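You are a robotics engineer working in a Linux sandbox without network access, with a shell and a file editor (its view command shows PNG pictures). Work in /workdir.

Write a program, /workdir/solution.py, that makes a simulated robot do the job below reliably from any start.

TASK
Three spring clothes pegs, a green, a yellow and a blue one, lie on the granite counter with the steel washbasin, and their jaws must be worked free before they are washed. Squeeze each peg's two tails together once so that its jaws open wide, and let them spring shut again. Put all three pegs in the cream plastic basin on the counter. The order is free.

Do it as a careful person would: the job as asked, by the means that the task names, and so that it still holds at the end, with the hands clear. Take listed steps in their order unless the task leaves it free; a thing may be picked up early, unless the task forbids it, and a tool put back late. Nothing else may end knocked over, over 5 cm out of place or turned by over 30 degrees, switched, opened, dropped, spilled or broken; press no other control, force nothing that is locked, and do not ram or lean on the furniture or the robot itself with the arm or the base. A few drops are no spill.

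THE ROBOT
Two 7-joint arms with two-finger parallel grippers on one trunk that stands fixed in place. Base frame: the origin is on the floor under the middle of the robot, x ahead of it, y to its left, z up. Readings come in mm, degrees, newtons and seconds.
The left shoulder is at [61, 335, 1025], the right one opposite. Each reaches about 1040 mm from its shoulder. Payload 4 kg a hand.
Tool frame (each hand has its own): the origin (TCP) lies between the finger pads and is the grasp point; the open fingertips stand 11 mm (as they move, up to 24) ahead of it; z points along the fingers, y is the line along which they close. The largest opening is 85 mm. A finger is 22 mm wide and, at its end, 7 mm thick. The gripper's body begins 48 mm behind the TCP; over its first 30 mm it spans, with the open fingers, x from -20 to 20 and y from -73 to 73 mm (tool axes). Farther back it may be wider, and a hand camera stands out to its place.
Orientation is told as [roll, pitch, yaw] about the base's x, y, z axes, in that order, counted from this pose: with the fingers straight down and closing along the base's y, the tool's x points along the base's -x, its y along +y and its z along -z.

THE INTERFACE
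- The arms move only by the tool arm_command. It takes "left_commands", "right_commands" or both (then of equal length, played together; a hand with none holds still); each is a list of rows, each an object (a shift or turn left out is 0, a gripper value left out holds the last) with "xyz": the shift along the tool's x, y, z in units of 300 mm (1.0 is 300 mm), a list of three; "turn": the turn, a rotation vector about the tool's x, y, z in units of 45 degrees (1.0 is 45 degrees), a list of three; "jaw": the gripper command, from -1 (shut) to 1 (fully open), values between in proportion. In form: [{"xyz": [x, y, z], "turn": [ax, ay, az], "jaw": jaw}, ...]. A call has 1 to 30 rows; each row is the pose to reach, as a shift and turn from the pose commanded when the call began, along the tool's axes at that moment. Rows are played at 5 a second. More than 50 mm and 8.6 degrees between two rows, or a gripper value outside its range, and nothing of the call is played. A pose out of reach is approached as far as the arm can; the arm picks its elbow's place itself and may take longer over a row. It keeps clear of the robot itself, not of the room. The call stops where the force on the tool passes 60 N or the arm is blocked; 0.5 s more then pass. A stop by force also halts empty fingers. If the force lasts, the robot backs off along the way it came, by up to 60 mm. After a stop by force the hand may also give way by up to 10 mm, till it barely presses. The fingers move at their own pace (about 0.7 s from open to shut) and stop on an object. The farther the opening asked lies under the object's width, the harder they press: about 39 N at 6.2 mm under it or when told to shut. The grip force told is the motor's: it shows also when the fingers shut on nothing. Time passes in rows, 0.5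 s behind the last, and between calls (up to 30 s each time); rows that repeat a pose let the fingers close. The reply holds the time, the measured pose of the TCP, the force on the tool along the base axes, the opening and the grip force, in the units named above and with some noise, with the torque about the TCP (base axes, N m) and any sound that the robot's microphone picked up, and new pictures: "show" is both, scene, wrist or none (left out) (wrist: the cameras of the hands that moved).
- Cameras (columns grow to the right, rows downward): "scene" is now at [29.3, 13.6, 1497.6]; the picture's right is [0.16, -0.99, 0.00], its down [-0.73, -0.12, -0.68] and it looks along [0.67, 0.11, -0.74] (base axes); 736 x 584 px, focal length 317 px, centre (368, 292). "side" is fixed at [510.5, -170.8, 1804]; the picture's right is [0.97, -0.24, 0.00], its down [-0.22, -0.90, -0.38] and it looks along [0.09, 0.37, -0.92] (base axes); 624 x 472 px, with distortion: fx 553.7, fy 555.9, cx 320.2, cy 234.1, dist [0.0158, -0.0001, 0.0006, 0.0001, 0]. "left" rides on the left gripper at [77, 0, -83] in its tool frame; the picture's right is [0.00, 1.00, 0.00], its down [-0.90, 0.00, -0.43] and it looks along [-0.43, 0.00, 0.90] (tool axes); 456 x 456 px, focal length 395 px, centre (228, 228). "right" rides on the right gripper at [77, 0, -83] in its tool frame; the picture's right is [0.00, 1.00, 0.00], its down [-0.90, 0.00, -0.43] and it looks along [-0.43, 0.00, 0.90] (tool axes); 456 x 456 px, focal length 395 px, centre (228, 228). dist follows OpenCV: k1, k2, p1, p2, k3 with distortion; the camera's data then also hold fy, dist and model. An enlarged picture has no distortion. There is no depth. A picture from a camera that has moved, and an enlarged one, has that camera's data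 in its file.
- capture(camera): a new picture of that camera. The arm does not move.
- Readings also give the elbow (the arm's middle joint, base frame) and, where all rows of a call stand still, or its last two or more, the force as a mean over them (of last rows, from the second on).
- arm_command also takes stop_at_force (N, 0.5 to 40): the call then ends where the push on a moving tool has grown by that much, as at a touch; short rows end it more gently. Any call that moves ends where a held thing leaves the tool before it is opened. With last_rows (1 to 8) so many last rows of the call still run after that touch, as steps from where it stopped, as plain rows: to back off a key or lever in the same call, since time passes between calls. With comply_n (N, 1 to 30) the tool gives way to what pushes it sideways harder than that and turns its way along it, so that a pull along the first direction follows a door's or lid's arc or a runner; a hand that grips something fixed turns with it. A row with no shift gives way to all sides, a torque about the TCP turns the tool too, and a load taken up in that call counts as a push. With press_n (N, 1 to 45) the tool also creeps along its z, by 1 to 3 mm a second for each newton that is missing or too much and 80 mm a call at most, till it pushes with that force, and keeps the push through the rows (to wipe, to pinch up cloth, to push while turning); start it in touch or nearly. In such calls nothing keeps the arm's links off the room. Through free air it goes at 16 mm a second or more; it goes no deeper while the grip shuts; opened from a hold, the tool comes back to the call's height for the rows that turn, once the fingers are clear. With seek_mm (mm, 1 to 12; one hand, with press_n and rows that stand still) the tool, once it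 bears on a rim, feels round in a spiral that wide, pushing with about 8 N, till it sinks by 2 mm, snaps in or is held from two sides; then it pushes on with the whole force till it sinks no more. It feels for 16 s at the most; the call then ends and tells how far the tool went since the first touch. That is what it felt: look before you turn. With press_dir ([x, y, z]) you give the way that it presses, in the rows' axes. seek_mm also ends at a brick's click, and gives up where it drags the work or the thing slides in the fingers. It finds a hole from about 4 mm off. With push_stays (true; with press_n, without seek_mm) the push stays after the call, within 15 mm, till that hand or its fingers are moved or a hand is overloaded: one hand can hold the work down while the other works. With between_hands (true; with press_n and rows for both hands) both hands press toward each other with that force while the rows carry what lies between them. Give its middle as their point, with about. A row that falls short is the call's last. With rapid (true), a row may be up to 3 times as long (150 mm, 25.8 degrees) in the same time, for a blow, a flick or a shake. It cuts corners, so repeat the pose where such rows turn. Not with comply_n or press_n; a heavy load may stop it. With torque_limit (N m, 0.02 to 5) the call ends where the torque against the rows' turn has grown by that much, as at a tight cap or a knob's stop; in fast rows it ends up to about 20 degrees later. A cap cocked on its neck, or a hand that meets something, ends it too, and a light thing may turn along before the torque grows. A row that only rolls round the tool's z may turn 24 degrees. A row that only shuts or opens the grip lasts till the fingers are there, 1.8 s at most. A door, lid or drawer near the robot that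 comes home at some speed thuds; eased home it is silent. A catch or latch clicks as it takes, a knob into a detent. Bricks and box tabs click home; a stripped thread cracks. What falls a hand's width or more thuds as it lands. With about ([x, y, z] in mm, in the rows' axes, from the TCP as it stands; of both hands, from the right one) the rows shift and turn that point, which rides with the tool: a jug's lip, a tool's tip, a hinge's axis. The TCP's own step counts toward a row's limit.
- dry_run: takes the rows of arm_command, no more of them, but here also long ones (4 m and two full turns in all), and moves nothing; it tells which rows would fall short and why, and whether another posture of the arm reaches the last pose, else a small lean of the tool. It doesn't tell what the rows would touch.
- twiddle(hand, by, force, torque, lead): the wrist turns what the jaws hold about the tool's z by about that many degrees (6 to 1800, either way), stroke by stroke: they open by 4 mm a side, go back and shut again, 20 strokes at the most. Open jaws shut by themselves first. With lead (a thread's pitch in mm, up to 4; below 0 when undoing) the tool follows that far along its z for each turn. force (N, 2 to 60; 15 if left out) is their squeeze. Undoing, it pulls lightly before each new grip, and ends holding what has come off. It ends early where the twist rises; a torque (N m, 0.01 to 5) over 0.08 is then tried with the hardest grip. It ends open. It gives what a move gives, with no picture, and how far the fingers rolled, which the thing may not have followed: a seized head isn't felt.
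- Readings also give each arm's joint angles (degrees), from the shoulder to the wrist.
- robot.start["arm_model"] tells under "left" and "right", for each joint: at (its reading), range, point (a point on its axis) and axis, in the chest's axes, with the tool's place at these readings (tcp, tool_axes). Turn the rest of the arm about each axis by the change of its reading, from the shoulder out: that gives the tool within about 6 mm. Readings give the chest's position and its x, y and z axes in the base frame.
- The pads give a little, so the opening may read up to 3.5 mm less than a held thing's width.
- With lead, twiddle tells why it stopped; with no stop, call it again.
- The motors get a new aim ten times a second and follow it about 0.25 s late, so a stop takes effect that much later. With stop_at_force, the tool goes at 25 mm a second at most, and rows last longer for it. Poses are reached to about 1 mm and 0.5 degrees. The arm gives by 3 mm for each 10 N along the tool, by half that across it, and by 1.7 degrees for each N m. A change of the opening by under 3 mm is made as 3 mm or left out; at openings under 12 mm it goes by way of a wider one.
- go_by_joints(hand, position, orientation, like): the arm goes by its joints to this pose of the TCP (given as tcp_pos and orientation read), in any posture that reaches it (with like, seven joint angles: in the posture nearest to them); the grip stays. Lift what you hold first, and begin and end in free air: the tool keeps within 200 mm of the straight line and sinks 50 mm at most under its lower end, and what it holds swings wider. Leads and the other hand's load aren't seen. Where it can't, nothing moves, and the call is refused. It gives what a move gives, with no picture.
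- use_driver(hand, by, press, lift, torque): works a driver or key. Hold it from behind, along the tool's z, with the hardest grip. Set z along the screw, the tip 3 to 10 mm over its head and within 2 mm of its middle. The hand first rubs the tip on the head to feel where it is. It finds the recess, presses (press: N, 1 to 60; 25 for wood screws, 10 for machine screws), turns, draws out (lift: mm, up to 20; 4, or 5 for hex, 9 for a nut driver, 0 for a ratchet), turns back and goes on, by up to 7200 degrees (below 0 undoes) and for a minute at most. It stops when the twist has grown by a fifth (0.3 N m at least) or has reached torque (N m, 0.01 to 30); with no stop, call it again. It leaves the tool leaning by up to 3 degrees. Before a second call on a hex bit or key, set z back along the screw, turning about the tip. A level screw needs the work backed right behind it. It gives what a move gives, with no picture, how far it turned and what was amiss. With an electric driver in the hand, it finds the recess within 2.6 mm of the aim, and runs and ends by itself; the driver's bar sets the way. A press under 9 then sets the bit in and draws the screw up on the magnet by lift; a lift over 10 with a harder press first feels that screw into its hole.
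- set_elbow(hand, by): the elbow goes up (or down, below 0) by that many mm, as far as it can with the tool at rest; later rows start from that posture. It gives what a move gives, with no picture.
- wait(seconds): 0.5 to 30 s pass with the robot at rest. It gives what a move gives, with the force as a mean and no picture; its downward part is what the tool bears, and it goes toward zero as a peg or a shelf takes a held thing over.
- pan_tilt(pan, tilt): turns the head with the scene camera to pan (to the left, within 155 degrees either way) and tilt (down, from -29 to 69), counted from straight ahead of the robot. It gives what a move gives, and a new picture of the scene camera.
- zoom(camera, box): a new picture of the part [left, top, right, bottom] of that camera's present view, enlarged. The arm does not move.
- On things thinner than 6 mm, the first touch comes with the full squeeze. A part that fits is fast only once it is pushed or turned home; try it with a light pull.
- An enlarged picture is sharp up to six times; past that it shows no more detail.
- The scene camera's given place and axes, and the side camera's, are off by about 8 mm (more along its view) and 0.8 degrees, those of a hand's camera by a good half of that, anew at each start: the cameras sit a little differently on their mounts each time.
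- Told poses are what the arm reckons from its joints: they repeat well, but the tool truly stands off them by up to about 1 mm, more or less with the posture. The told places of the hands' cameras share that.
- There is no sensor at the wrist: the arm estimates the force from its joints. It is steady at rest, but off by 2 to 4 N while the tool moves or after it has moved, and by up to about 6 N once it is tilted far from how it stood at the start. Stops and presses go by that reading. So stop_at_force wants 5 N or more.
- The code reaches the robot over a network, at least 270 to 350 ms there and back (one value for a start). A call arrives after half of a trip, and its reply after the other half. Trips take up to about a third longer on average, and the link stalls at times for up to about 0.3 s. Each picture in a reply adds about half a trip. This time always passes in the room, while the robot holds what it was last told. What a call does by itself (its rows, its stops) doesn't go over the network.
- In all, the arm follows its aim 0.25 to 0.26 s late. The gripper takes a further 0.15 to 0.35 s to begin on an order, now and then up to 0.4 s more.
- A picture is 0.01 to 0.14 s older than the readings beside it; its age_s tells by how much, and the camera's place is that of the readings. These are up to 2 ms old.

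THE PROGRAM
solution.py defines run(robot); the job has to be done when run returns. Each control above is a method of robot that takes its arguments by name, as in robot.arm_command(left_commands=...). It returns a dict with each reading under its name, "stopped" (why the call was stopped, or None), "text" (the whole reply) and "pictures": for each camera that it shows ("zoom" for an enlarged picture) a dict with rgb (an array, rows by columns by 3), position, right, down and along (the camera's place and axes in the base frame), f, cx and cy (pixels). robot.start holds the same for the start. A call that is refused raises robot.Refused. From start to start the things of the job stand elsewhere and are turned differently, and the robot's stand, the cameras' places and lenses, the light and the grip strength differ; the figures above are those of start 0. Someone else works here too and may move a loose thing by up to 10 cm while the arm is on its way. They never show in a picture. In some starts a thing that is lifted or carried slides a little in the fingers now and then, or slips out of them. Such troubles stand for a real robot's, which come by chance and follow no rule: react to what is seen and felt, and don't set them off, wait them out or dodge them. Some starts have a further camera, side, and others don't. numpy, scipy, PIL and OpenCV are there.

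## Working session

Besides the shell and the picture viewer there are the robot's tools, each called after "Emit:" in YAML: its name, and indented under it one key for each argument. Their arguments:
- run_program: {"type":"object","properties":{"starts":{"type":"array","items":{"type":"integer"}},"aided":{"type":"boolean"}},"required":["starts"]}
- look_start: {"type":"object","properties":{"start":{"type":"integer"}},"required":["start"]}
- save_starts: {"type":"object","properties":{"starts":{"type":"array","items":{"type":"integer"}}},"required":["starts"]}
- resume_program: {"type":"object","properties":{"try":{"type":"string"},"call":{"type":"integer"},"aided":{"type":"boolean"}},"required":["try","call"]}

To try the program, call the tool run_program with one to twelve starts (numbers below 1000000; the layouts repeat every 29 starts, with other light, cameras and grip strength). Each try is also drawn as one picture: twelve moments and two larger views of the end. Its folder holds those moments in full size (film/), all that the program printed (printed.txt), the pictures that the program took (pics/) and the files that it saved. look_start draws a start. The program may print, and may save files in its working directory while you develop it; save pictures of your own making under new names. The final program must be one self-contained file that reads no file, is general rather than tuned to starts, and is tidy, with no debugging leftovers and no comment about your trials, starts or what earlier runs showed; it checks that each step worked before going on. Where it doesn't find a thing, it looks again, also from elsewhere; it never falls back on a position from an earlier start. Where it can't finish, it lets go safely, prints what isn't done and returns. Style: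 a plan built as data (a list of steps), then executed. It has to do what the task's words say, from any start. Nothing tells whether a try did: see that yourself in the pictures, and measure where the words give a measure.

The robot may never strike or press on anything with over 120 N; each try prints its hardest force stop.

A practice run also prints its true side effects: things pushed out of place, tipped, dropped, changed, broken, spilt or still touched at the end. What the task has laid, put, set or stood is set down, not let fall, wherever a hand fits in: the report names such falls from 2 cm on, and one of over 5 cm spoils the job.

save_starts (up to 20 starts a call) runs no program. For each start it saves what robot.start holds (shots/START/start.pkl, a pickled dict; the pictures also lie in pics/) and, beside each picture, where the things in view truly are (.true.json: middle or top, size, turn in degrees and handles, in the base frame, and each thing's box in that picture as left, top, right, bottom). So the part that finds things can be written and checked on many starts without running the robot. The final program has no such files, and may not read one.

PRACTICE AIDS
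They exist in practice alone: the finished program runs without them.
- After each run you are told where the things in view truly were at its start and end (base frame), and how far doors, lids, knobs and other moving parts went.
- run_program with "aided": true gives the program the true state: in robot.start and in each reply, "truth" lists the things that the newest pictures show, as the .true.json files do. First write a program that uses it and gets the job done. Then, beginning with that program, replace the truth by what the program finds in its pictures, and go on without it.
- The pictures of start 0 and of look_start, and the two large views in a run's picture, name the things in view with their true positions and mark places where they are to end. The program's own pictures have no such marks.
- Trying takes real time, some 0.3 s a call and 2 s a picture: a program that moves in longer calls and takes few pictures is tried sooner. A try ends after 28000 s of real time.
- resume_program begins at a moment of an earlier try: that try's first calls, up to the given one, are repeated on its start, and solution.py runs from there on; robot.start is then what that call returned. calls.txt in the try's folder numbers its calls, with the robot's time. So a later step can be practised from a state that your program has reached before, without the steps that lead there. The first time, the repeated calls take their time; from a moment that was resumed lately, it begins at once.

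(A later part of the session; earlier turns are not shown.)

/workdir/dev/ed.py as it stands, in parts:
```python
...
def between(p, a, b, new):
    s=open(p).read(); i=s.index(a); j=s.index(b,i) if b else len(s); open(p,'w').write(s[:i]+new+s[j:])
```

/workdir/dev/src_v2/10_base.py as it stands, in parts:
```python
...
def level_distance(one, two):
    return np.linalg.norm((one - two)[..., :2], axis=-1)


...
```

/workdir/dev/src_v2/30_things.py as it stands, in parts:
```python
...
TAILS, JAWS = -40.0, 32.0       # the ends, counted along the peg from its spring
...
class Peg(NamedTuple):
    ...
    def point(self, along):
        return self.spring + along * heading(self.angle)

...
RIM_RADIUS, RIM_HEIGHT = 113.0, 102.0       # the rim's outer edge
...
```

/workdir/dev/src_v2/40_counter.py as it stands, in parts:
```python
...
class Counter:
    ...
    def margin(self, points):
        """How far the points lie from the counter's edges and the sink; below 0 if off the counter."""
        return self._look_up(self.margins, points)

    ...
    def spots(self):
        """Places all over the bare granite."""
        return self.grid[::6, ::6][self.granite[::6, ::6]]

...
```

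```bash
cd /workdir && cat src/50_plan.py src/60_job.py
```

```text
# ---------------------------------------------------------------- choosing poses and ways for the hand

SKIM = 2.0                      # fingertips over what the peg lies on
HOVER = 70.0                    # from here the hand looks once more, then feels its way down
TRAVEL = 235.0                  # the TCP's height over the counter in free moves
LOW_LIFT = 35.0
HIGH_LIFT = RIM_HEIGHT + 22.0
PAD = np.array([(x, 0, z) for x in np.linspace(-HALF_FINGER, HALF_FINGER, 23) for z in FINGERTIP - np.arange(14)])


class Grip(NamedTuple):
    """A way to take hold of a peg. Of its places and pitches, the first is the best."""
    opening: float
    pitches: tuple
    places: tuple = ()          # counted along the peg from its spring
    percent: float = 50         # so much of the pads' touch lies on the tail side of the place


BY_TAILS = Grip(27.0, (0, 15, -15, 28, 40), (-31.0,), 90)
BY_SPRING = Grip(23.0, (27, 20, 35, 43, 50), (-1.0, 7.0, 14.0), 15)
FROM_ABOVE = Grip(0.0, (0, 20, 35, 45, 55, 62))


class Approach(NamedTuple):
    above: Pose
    hover: Pose
    grasp: Pose


def flanking(peg, grip, place, axes):
    """The pose in which the pads stand on both sides of the peg, just over what it lies on."""
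    pad = PAD @ axes.T
    height = SKIM - pad[:, 2].min() + abs(axes[2, 1]) * (grip.opening / 2 + 6)
    touch = pad[pad[:, 2] + height < PEG_HEIGHT]
    along, across = heading(peg.angle), heading(peg.angle + 90)
    tcp = peg.point(place - np.percentile(touch @ along, grip.percent)) - np.mean(touch @ across) * across
    return Pose(tcp + height * UP, axes)


def over_spring(peg, axes):
    """The pose in which the lowest part of the shut fingertips stands just over the peg's spring."""
    pad = PAD @ axes.T
    lowest = pad[pad[:, 2] < pad[:, 2].min() + 0.5].mean(axis=0)
    return Pose(peg.spring + (peg.height + 3) * UP - lowest, axes)


def lowest_at(pose, held, z):
    """The pose, raised or lowered till the lowest part of the pads and what they hold is at z."""
    return pose.shifted((z - pose.to_base(np.concatenate([held, PAD]))[:, 2].min()) * UP)


def poses_along(route):
    for start, end in itertools.pairwise(route):
        count = 1 + int(max(np.linalg.norm(end.tcp - start.tcp) / 18, np.linalg.norm(start.turn_to(end)) / 10))
        for part in range(1, count + 1):
            yield start.toward(end, part / count)


class Planner:
    """Finds poses that the arm reaches, clear of the basin, the clutter and the other pegs."""

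    def __init__(self, arm, counter, basin, other_pegs):
        self.arm, self.counter, self.basin = arm, counter, basin
        self.level = basin[2]
        low = counter.clutter[:, 2] < self.level + 28
        self.low = np.concatenate([counter.clutter[low], *(peg.points() for peg in other_pegs)])
        self.tall = KDTree(np.concatenate([basin_points(basin), counter.clutter[~low], counter.sink_wall]))

    def room(self, route, opening, held=None):
        """The least distance from tall things along a route; very low if the arm cannot follow it."""
        least = math.inf
        for pose in poses_along(route):
            leans_out = pose.wrist[1] > max(pose.tcp[1] + 5, self.arm.shoulder[1] + 20)
            if leans_out or not self.arm.reaches(pose):
                return -math.inf
            near = self.tall.data[self.tall.query_ball_point(pose.backed(70).tcp, 150)]
            least = min(least, clearance(pose, opening, near))
            if held is not None:
                least = min(least, self.tall.query(pose.to_base(held[::5]))[0].min() - 4)
        return least

    def is_clear(self, route, opening):
        """Whether the route is short and free enough to be taken in a straight move."""
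        near = level_distance(route[0].tcp, route[-1].tcp) < 90 and np.linalg.norm(route[0].turn_to(route[-1])) < 60
        return near and self.room(route, opening) > 5

    def grasps(self, peg, grip):
        """The poses that give this grip, each with a cost for how awkward it is."""
        def awkward(yaw):
            return 1 - heading(yaw) @ heading(bearing(self.arm.shoulder - self.basin))

        if grip is FROM_ABOVE:
            for yaw, pitch in itertools.product(range(0, 360, 20), grip.pitches):
                yield 2 * grip.pitches.index(pitch) + awkward(yaw), over_spring(peg, tool_axes(yaw, pitch))
        elif grip is BY_SPRING or not peg.on_back:
            for flip, pitch, roll, place in itertools.product((180, 0), grip.pitches, (0, 7, -7), grip.places):
                cost = 2 * grip.pitches.index(pitch) + 3 * grip.places.index(place) + 0.8 * abs(roll)
                cost += awkward(peg.angle + flip) if grip is BY_SPRING else 2.5 * (not flip)
                yield cost, flanking(peg, grip, place, tool_axes(peg.angle + flip, pitch, roll))

    def approach(self, peg, grip):
        """The best way down to that grip on the peg, or None."""
        best, least_cost = None, math.inf
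        for cost, grasp in sorted(self.grasps(peg, grip), key=lambda choice: choice[0]):
            if cost >= least_cost or clearance(grasp, grip.opening, self.low) < 1.0:
                continue
            hover = grasp.backed(HOVER)
            way = Approach(self.arm.drawn_in(hover.at_height(self.level + TRAVEL), 20), hover, grasp)
            room = self.room(way, grip.opening)
            cost += max(0.0, 12 - room)
            if room >= 2.0 and cost < least_cost:
                best, least_cost = way, cost
        return best

    def slide(self, peg, pose):
        """The shift by which the hand at this pose can slide the peg to an open place, or None."""
        ways = np.linspace(peg.spring, self.counter.spots(), 16)
        spaces = np.array([self.counter.margin(ways), KDTree(self.low).query(ways)[0] - 20,
                           level_distance(ways, self.basin) - RIM_RADIUS - 60])
        narrowing = np.maximum(np.minimum(spaces[:, 0], 20) - spaces.min(axis=1), 0).sum(axis=0)
        shifts = ways[-1] - peg.spring
        merit = np.minimum(spaces[:, -1].min(axis=0), 50) - 0.08 * np.linalg.norm(shifts, axis=1) - 3 * narrowing
        for shift in shifts[np.argsort(-merit)[:25]]:
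            there = Peg(peg.spring + shift, peg.angle)
            if self.room([pose, pose.shifted(shift)], 0) > 2 and self.approach(there, BY_TAILS):
                return shift
        return None

    def carry(self, grasp, held, end):
        """A route from the grasp to over the end pose that keeps over the granite, and low if it can."""
        def risk(via):
            legs = [np.linspace(one, two, 12) for one, two in ((grasp.tcp, via), (via, end.tcp))]
            return sum(level_distance(leg[0], leg[-1]) * np.mean(np.exp(-self.counter.margin(leg) / 25) + 0.05)
                       for leg in legs)

        spots = self.counter.spots()
        spots = spots[level_distance(spots, self.basin) > RIM_RADIUS + 75]
        via = min(spots, key=risk)
        routes = []
        for lift, turned in itertools.product((LOW_LIFT, HIGH_LIFT), (0.5, 0.0, 1.0)):
            route = [grasp.backed(lift / -grasp.axes[2, 2]), Pose(via, grasp.toward(end, turned).axes), end]
            routes.append([lowest_at(pose, held, self.level + lift) for pose in route])
        return max(routes, key=lambda route: min(self.room(route, 15, held), 8))

    def beside_basin(self):
        """Where the held peg is lifted to the rim: over granite, with the camera at the basin's edge."""
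        toward_arm = bearing(self.arm.shoulder - self.basin)
        ring = np.array([self.basin + (RIM_RADIUS + 68) * heading(toward_arm + turn) for turn in range(-60, 65, 5)])
        place = ring[np.argmax(self.counter.margin(ring))]
        return Pose(place, tool_axes(bearing(place - self.basin) - 10, BY_SPRING.pitches[0]))

    def into_basin(self, held, slot):
        """The way down to where the held peg lies on the basin's floor, about `slot` mm beside its middle."""
        yaw = bearing(self.arm.shoulder - self.basin)
        choices = []
        for pitch, beyond, aside in itertools.product(range(21, 40, 3), range(-10, 45, 4), (slot, slot / 2, 0)):
            pose = Pose(self.basin - beyond * heading(yaw) + aside * heading(yaw + 90), tool_axes(yaw, pitch))
            pose = lowest_at(pose, held, self.level + BASIN_FLOOR + 1)
            peg = pose.to_base(held)
            if self.arm.spare_reach(pose) >= 0 and level_distance(peg, self.basin).max() < BASIN_WALL[0, 0] + 4:
                room = clearance(pose, BY_SPRING.opening, self.tall.data)
                choices.append((0.4 * np.ptp(peg[:, 2]) + 0.7 * abs(aside - slot) + max(0, 10 - room), pose))
        for _, pose in sorted(choices, key=lambda choice: choice[0])[:10]:
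            way = Approach(*(pose.backed(lift / -pose.axes[2, 2]) for lift in (HIGH_LIFT - BASIN_FLOOR, 40, 0)))
            if self.room(way, BY_SPRING.opening, held) >= 0:
                return way
        return None


# ---------------------------------------------------------------- the job

RIGHT_HAND_REST = np.array([280.0, -230.0, 1200.0])
SURVEY = [looking_from(*view) for view in (         # the camera's place, the hand's yaw and pitch
    ((560, 340, 1260), 185, 25), ((540, 240, 1260), 240, 25), ((580, 120, 1160), 170, 0),
    ((570, 90, 1260), 180, 25), ((550, 20, 1260), 100, 25), ((720, 50, 1240), 160, 35))]
SEARCH = [looking_from(*view) for view in (
    ((720, 230, 1270), 172, 30), ((540, 50, 1210), 175, 45), ((580, 190, 1210), 140, 45),
    ((740, -20, 1280), 150, 38), ((470, 180, 1260), 130, 20))]
SLOTS = (-15.0, 15.0, 0.0)      # where the pegs are laid, beside the basin's middle
TOUCH = 7.0                     # the force at which the hand stops on its way down
SLIDING_PRESS = 8.0
SQUEEZED_WIDTHS = (4.5, 9.5)    # across the tails when they are together
HELD_WIDTHS = (6.0, 19.0)
TILTED_MATCH, LEAST_MATCH, GOOD_MATCH = 0.45, 0.68, 0.78
SLIPPED = 'held thing left the tool'
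ROUNDS = 9


class Step(NamedTuple):
    action: str                 # a method of Job
    colour: str = ''


class Job:
    """The steps, and what is known of the room."""

    def __init__(self, robot):
        self.robot, self.arm = robot, Arm(robot, 'left')
        self.mount = self.level = self.basin = self.counter = None
        self.lying, self.in_basin, self.squeezed = {}, set(), set()
        self.hemmed_in = None   # the peg at which the last step has failed for lack of room
        self.failures = collections.Counter()
        self.trail = []         # the poses through which the held peg has come

    # ---- seeing

    def look(self):
        picture = self.robot.capture(camera='left')['pictures']['left']
        return View(picture, self.arm.pose, self.arm.opening, np.zeros(6) if self.mount is None else self.mount)

    def look_from(self, pose):
        self.swing(pose)
        return self.look()

    def survey(self):
        """Find the counter, the basin and the pegs; look from more places if something is missing."""
        self.rise()
        self.arm.set_opening(FULL_OPENING)
        views = [self.look_from(pose) for pose in SURVEY]
        if self.mount is None:
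            self.mount, self.level = calibrate(views)
        self.lying, self.counter = {}, None
        for pose in SEARCH:
            if self.take_stock(views):
                return
            views.append(self.look_from(pose))
        if not self.take_stock(views) and self.counter is None:
            raise Trouble('the cream basin is not in sight')

    def take_stock(self, views):
        """Note what the views show. Gives whether the basin and every peg are accounted for."""
        basin, share = max((find_basin(view, self.level) for view in views[len(SURVEY) - 1:]),
                           key=lambda found: found[1])
        if share < 0.35:
            return False
        self.basin, self.counter = basin, Counter(views, self.level, basin)
        self.lying = {colour: peg for colour in PEG_COLOURS if (peg := locate_peg(views, colour, self.counter))
                      and level_distance(peg.spring, basin) > BASIN_WALL[0, 0]}
        inside = {colour for colour in PEG_COLOURS if any(lies_in_basin(view, colour, basin) for view in views)}
        self.in_basin = (self.in_basin | inside) - self.lying.keys()    # one peg may hide another
        return len(self.lying) + len(self.in_basin) == len(PEG_COLOURS)

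    def planner(self, *gone):
        return Planner(self.arm, self.counter, self.basin,
                       [peg for colour, peg in self.lying.items() if colour not in gone])

    def is_in_sink(self, colour):
        return self.lying[colour].spring[2] < self.level - 5

    def see_peg(self, colour, view):
        """Look for the peg where it was, and else anywhere in the view. Note its neighbours too."""
        if behind_rim(view, self.lying[colour], self.basin):
            return
        peg = fit_peg(view, colour, self.lying[colour])
        if peg.match < GOOD_MATCH:
            peg = max(filter(None, [peg, find_peg(view, colour, peg.spring[2])]), key=lambda fit: fit.match)
        if peg.match < (TILTED_MATCH if self.is_in_sink(colour) else LEAST_MATCH):
            raise Trouble(f'the {colour} peg is not where it was')
        self.lying[colour] = peg
        for other in self.lying.keys() - {colour}:
            neighbour = find_peg(view, other, self.lying[other].spring[2])
            if neighbour and neighbour.match > GOOD_MATCH and self.counter.bears(neighbour.spring):
                self.lying[other] = neighbour

    def check_flanked(self, colour):
        """The peg lies between the fingers, as far as can be seen in the hand's shadow."""
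        view, peg = self.look(), self.lying[colour]
        if not behind_rim(view, peg, self.basin) and not self.is_in_sink(colour):
            seen = fit_peg(view, colour, peg)
            if seen.match < 0.3 or level_distance(seen.spring, peg.spring) > 6:
                raise Trouble(f'the {colour} peg is not between the fingers')

    def basin_has_moved(self):
        middle, share = find_basin(self.look(), self.level)
        moved = share > 0.2 and level_distance(middle, self.basin) > 8
        if moved:
            self.basin = middle
        return moved

    # ---- moving

    def swing(self, pose):
        try:
            stopped = self.arm.swing(pose)
        except self.robot.Refused:
            stopped = self.arm.move(pose)
        if stopped:
            raise Trouble(f'the arm was stopped: {stopped}')

    def go(self, *route, **options):
        stopped = self.arm.move(*route, **options)
        if stopped:
            raise Trouble(f'the arm was stopped: {stopped}')

    def open_to(self, opening):
        if abs(self.arm.opening - opening) > 1.5:
            self.arm.set_opening(opening)

    def feel_down(self, pose):
        """Go gently to the pose. Gives how far short of it the hand has met something."""
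        self.arm.move(pose, step=3.0, stop_at_force=TOUCH)
        return np.linalg.norm(pose.tcp - self.arm.pose.tcp)

    def rise(self):
        """Back the hand out along its fingers, then go up to where it can move freely."""
        if self.basin is None:
            return
        pose = self.arm.pose
        near_basin = level_distance(pose.tcp, self.basin) < RIM_RADIUS + 20
        below = self.level + (RIM_HEIGHT + 55 if near_basin else HOVER) - pose.tcp[2]
        if below > 0:
            self.go(pose.backed(below / -pose.axes[2, 2]))
        if self.arm.pose.tcp[2] < self.level + TRAVEL - 5:
            self.go(self.arm.drawn_in(self.arm.pose.at_height(self.level + TRAVEL), 20))

    def reach(self, colour, grip):
        """Bring the fingers to the peg for that grip, looking again on the way down."""
        for _ in range(5):
            planner = self.planner(colour)
            way = planner.approach(self.lying[colour], grip)
            if way is None:
                raise Cramped(f'there is no room for the hand at the {colour} peg')
            if (np.linalg.norm(self.arm.pose.tcp - way.hover.tcp) < 6
                    and np.linalg.norm(self.arm.pose.turn_to(way.hover)) < 5):
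                break
            if not planner.is_clear([self.arm.pose, way.hover], grip.opening):
                self.rise()
                self.swing(way.above)
            self.open_to(max(grip.opening, BY_SPRING.opening))
            self.go(way.hover)
            self.see_peg(colour, self.look())
        else:
            raise Trouble(f'the {colour} peg does not stay in its place')
        self.open_to(grip.opening)
        leeway = 8.0 if self.is_in_sink(colour) else 0.0        # the sink's floor is curved
        if self.feel_down(way.grasp.backed(-leeway)) > 3.5 + 2 * leeway:
            raise Cramped(f'the fingers meet something at the {colour} peg')

    def pick_up(self, colour):
        """Take the peg at its spring. Gives its outline in the tool's axes."""
        self.reach(colour, BY_SPRING)
        self.check_flanked(colour)
        self.arm.set_opening(0)
        self.trail = [self.arm.pose]
        if not self.holds():
            raise Trouble(f'the fingers have missed the {colour} peg')
        return self.arm.pose.to_tool(self.lying[colour].points())

    def holds(self):
        return bool(self.trail) and HELD_WIDTHS[0] < self.arm.opening < HELD_WIDTHS[1]

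    def carry(self, *route):
        """Move the held peg through the poses, and make sure that it is still held."""
        self.trail += route[:-1]
        stopped = self.arm.move(*route)
        if stopped and SLIPPED in stopped:
            self.arm.set_opening(0)
        if not self.holds():
            raise Trouble('the peg has slipped out')
        if stopped:
            nearest = min(range(len(route)), key=lambda index: np.linalg.norm(route[index].tcp - self.arm.pose.tcp))
            self.go(*route[nearest:])
        self.trail.append(route[-1])

    def way_into_basin(self, held):
        way = self.planner().into_basin(held, SLOTS[len(self.in_basin)])
        if way is None:
            raise Trouble('the hand does not fit into the basin')
        return way

    def set_down(self, pose):
        self.feel_down(pose)
        self.arm.set_opening(BY_SPRING.opening)
        self.trail = []

    # ---- the steps

    def park_right_hand(self):
        right = Arm(self.robot, 'right')
        if right.move(Pose(RIGHT_HAND_REST, right.pose.axes)):
            raise Trouble('the right hand cannot make way')

    def make_room(self, colour):
        """Slide the peg under the fingertips to an open place, where the hand can get at it."""
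        self.reach(colour, FROM_ABOVE)
        peg = self.lying[colour]
        shift = self.planner(colour).slide(peg, self.arm.pose)
        if shift is None:
            raise Trouble(f'there is no open place for the {colour} peg')
        if self.feel_down(self.arm.pose.shifted(-10 * UP)) < 1.5:
            raise Trouble(f'the fingertips have missed the {colour} peg')
        self.go(self.arm.pose.shifted(shift), step=6.0, press_n=SLIDING_PRESS, press_dir=list(-UP @ self.arm.pose.axes))
        self.lying[colour] = peg._replace(spring=peg.spring + shift)
        self.go(self.arm.pose.backed(HOVER))
        self.open_to(BY_SPRING.opening)
        self.see_peg(colour, self.look())

    def squeeze(self, colour):
        self.reach(colour, BY_TAILS)
        self.check_flanked(colour)
        self.arm.set_opening(0)
        width = self.arm.opening
        self.arm.set_opening(BY_TAILS.opening)
        if not SQUEEZED_WIDTHS[0] < width < SQUEEZED_WIDTHS[1]:
            raise Trouble(f'the tails of the {colour} peg did not come together')
        self.squeezed.add(colour)
        self.go(self.arm.pose.backed(HOVER))
        view = self.look()
        self.see_peg(colour, view)
        if fit_peg(view, colour, self.lying[colour], free_gape=True).gape > FULL_GAPE / 2:
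            raise Trouble(f'the {colour} peg has not sprung shut')

    def put_in_basin(self, colour):
        held = self.pick_up(colour)
        planner = self.planner(colour)
        beside, way = planner.beside_basin(), self.way_into_basin(held)
        for pose in planner.carry(self.arm.pose, held, beside):
            self.carry(pose)
        self.carry(lowest_at(beside, held, self.level + HIGH_LIFT), way.above)
        for _ in range(3):
            if not self.basin_has_moved():
                break
            way = self.way_into_basin(held)
            self.carry(way.above)
        else:
            raise Trouble('the basin does not stay in its place')
        self.carry(way.hover)
        self.set_down(way.grasp)
        del self.lying[colour]
        self.go(way.above)
        if not lies_in_basin(self.look(), colour, self.basin):
            raise Trouble(f'the {colour} peg is not to be seen in the basin')
        self.in_basin.add(colour)

    def let_go(self):
        """Take a held peg back the way it came and set it down. Then get the hand clear."""
        if self.holds():
            for pose in self.trail[:0:-1]:
                self.arm.move(pose)
            self.set_down(self.trail[0])
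        self.trail = []
        if self.arm.opening < BY_SPRING.opening - 2:
            self.arm.set_opening(BY_SPRING.opening)
        self.rise()

    # ---- the plan

    def is_cramped(self, colour, gone):
        if self.is_in_sink(colour):
            return False
        planner = self.planner(colour, *gone)
        grips = [BY_SPRING] if colour in self.squeezed else [BY_TAILS, BY_SPRING]
        return colour == self.hemmed_in or not all(planner.approach(self.lying[colour], grip) for grip in grips)

    def plan(self):
        """The steps that are left. Pegs with room around them come first, then those near the basin."""
        steps, gone = [], []
        while len(gone) < len(self.lying):
            cramped = {colour: self.is_cramped(colour, gone) for colour in self.lying if colour not in gone}
            colour = min(cramped, key=lambda colour: (
                self.failures[colour] // 2, cramped[colour], level_distance(self.lying[colour].spring, self.basin)))
            if cramped[colour]:
                steps.append(Step('make_room', colour))
            if colour not in self.squeezed:
                steps.append(Step('squeeze', colour))
            steps.append(Step('put_in_basin', colour))
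            gone.append(colour)
        return steps

    def execute(self, steps):
        """Do the steps in turn. At the first that fails, let go and give False."""
        for action, colour in steps:
            try:
                getattr(self, action)(*filter(None, [colour]))
            except (Trouble, self.robot.Refused) as trouble:
                print(f'{action}: {trouble}')
                self.failures[colour] += 1
                self.hemmed_in = colour if isinstance(trouble, Cramped) and action != 'make_room' else None
                with contextlib.suppress(Trouble, self.robot.Refused):
                    self.let_go()
                return False
        return True

    def undone(self):
        return ([f'the {colour} peg is not squeezed' for colour in PEG_COLOURS if colour not in self.squeezed]
                + [f'the {colour} peg is not in the basin' for colour in PEG_COLOURS if colour not in self.in_basin])


def run(robot):
    job = Job(robot)
    job.execute([Step('park_right_hand')])
    idle_rounds = 0
    for rounds_left in range(ROUNDS, -1, -1):
        steps = job.plan() if job.execute([Step('survey')]) else []
        idle_rounds += not steps
        if not job.undone() or not rounds_left or idle_rounds > 2:
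            break
        job.execute(steps)
    undone = job.undone()
    print('Not done: ' + '; '.join(undone) if undone else 'All three pegs are squeezed and lie in the basin.')
```

```bash
cd /workdir && cat dev/build.sh && cat dev/ed.py && python3 - <<'EOF'
import sys; sys.path.insert(0,'dev')
from ed import *
between('src/50_plan.py', '        ways = np.linspace(peg.spring, self.counter.spots(), 16)', '        merit = np.minimum', '''        shifts = self.counter.spots() - peg.spring
        ways = np.linspace(0, shifts, 16)
        spine = np.linspace(peg.point(TAILS), peg.point(JAWS), 6)
        spaces = np.array([self.counter.margin(peg.spring + ways),
                           KDTree(self.low).query(spine[:, None, None] + ways)[0].min(axis=0) - 12,
                           level_distance(peg.spring + ways, self.basin) - RIM_RADIUS - 60])
        narrowing = np.maximum(np.minimum(spaces[:, 0], 20) - spaces.min(axis=1), 0).sum(axis=0)
''')
EOF
sed -n '/def slide/,/return None/p' src/50_plan.py; cat dev/t13.py; cat dev/lg.py; cat dev/debug.py
```

```text
#!/bin/sh
cd /workdir
if [ "$1" = final ]; then cat src/*.py > solution.py; else cat src/*.py dev/debug.py > solution.py; fi
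python -c "import ast;ast.parse(open('solution.py').read())" && wc -l solution.py
def sub(p, old, new):
    s=open(p).read(); assert s.count(old)>=1, (p, old); open(p,'w').write(s.replace(old,new))
def between(p, a, b, new):
    s=open(p).read(); i=s.index(a); j=s.index(b,i) if b else len(s); open(p,'w').write(s[:i]+new+s[j:])
    def slide(self, peg, pose):
        """The shift by which the hand at this pose can slide the peg to an open place, or None."""
        shifts = self.counter.spots() - peg.spring
        ways = np.linspace(0, shifts, 16)
        spine = np.linspace(peg.point(TAILS), peg.point(JAWS), 6)
        spaces = np.array([self.counter.margin(peg.spring + ways),
                           KDTree(self.low).query(spine[:, None, None] + ways)[0].min(axis=0) - 12,
                           level_distance(peg.spring + ways, self.basin) - RIM_RADIUS - 60])
        narrowing = np.maximum(np.minimum(spaces[:, 0], 20) - spaces.min(axis=1), 0).sum(axis=0)
        merit = np.minimum(spaces[:, -1].min(axis=0), 50) - 0.08 * np.linalg.norm(shifts, axis=1) - 3 * narrowing
        for shift in shifts[np.argsort(-merit)[:25]]:
            there = Peg(peg.spring + shift, peg.angle)
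            if self.room([pose, pose.shifted(shift)], 0) > 2 and self.approach(there, BY_TAILS):
                return shift
        return None
import sys; sys.path.insert(0,'dev')
from lg import *
ims=[]
for run in sys.argv[1:]:
    L,V,level=views(run); vs=V[:6]; basin,_=find_basin(vs[5],level); C=Counter(vs,level,basin)
    im=np.zeros(C.granite.shape+(3,),np.uint8); im[C.granite]=(80,120,180); im[C.margins>0]+=np.uint8((30,30,30))
    for pts,col in ((C.clutter,(0,0,255)),(C.sink_wall,(255,200,0)),(basin_points(basin)[-72:],(0,255,255))):
        c=np.round((pts-C.grid[0,0])/2).astype(int).clip(0,400); im[c[:,1],c[:,0]]=col
    ims.append(im[::-1][20:-40,110:]); w=C.sink_wall; print(run,w.mean(0),level_distance(w,w.mean(0)).mean(),basin)
cv2.imwrite('v/a.png',np.hstack(ims))
import sys,time; sys.path.insert(0,'dev')
from data import *
g=code(); globals().update(g)
def views(run):
    L=pickle.load(open(run+'/log.pkl','rb'))
    V=[View(l[1],Pose(l[2],l[3]),l[4],np.zeros(6)) for l in L]
    mount,level=calibrate(V[:6])
    for v in V: v.correct(mount)
    return L,V,level


# ======== development tracing (not part of the final program)
import pickle as _pk
_run = run
def run(robot):
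    np.set_printoptions(suppress=True, precision=1, linewidth=200)
    log = []; state = {}
    import builtins; tf = open('trace.txt', 'w')
    def print(*a): builtins.print(*a, file=tf, flush=True)
    def _both(*a): builtins.print(*a); print(*a)
    globals()['print'] = _both
    def ang(p):
        r, pi, y = Rotation.from_matrix(p.axes @ FINGERS_DOWN).as_euler('xyz', degrees=True); return '(y%d p%d r%d)' % (round(y), round(pi), round(r))
    read = Arm._read
    def _read(self, reply):
        s = read(self, reply); state['t'] = reply['time_s']
        if self.side == 'left':
            snd = [l for l in reply.get('text', '').split('\n') if 'sound' in l.lower()]
            print('   .%5.1f' % reply['time_s'], self.pose.tcp, ang(self.pose), 'w%.1f' % self.opening, 'F', np.array(reply['left_wrist_force']), 'el_y %.0f' % reply['left_elbow'][1], s or '', *snd)
            if reply.get('truth'):
                tr = reply['truth']; tr = tr['things'] if isinstance(tr, dict) else tr
        return s
    Arm._read = _read
    look = Job.look
    def _look(self):
        r = self.robot.capture(camera='left'); pic = r['pictures']['left']
        log.append((state.get('step'), {k: pic[k] for k in ('rgb', 'f', 'cx', 'cy', 'position', 'right', 'down', 'along')}, self.arm.pose.tcp, self.arm.pose.axes, self.arm.opening, r.get('truth')))
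        print('   look', len(log) - 1)
        return View(pic, self.arm.pose, self.arm.opening, np.zeros(6) if self.mount is None else self.mount)
    Job.look = _look
    so = Arm.set_opening
    def _so(self, o):
        so(self, o)
        if o == 0 and robot.start.get('truth'):
            tr = robot.capture(camera='left')['truth']; tr = tr['things'] if isinstance(tr, dict) else tr
            js = [t for t in tr if t['name'] == 'clothes peg jaw']
            if js:
                j = min(js, key=lambda t: np.linalg.norm(np.array(t['pivot']) - self.pose.tcp))
                print('# grip', state['step'], ang(self.pose), 'w%.1f' % self.opening, 'jaw', j['now'], j['pivot'], j['axis'])
    Arm.set_opening = _so
    def wrap(name, after=None):
        f = getattr(Job, name)
        def g(self, *a):
            if not after:
                state['step'] = (name, *a); print('>', name, *a)
            out = f(self, *a)
            if after: after(self, out, *a)
            return out
        g.__name__ = name
        setattr(Job, name, g)
    for n in ('survey', 'make_room', 'squeeze', 'put_in_basin', 'let_go'): wrap(n)
    fmt = lambda p: '%s %.1f m%.2f%s' % (p.spring, p.angle, p.match, ' BACK' * p.on_back)
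    wrap('see_peg', lambda self, out, *a: print('   peg', fmt(self.lying[a[0]])))
    wrap('plan', lambda self, out: print('# level %.1f' % self.level, self.basin, {c: fmt(p) for c, p in self.lying.items()}, self.in_basin, [tuple(s) for s in out]))
    try:
        _run(robot)
    finally:
        _pk.dump(log, open('log.pkl', 'wb'))
```

```bash
cd /workdir && dev/build.sh; ls runs | tail -20; cat dev/sum.sh
```

```text
1151 solution.py
011_start6
011_start7
011_start8
011_start9
012_start10
012_start11
012_start12
013_start7
014_start14
014_start15
015_start14
015_start15
016_start16
016_start17
017_start0
017_start10
017_start11
017_start12
017_start19
017_start31
#!/bin/sh
# summary of runs: lines that are not plain moves
for d in "$@"; do echo "== $d $(grep -c . $d/calls.txt) calls"; grep -v -e '^   look' -e '^   peg' -e '^> ' $d/trace.txt | grep -v 'el_y [-0-9]* $' | sed -e 's/# level.*}\( set()\)\{0,1\}/plan/' -e "s/[(),']//g" | cut -c1-210; done
```

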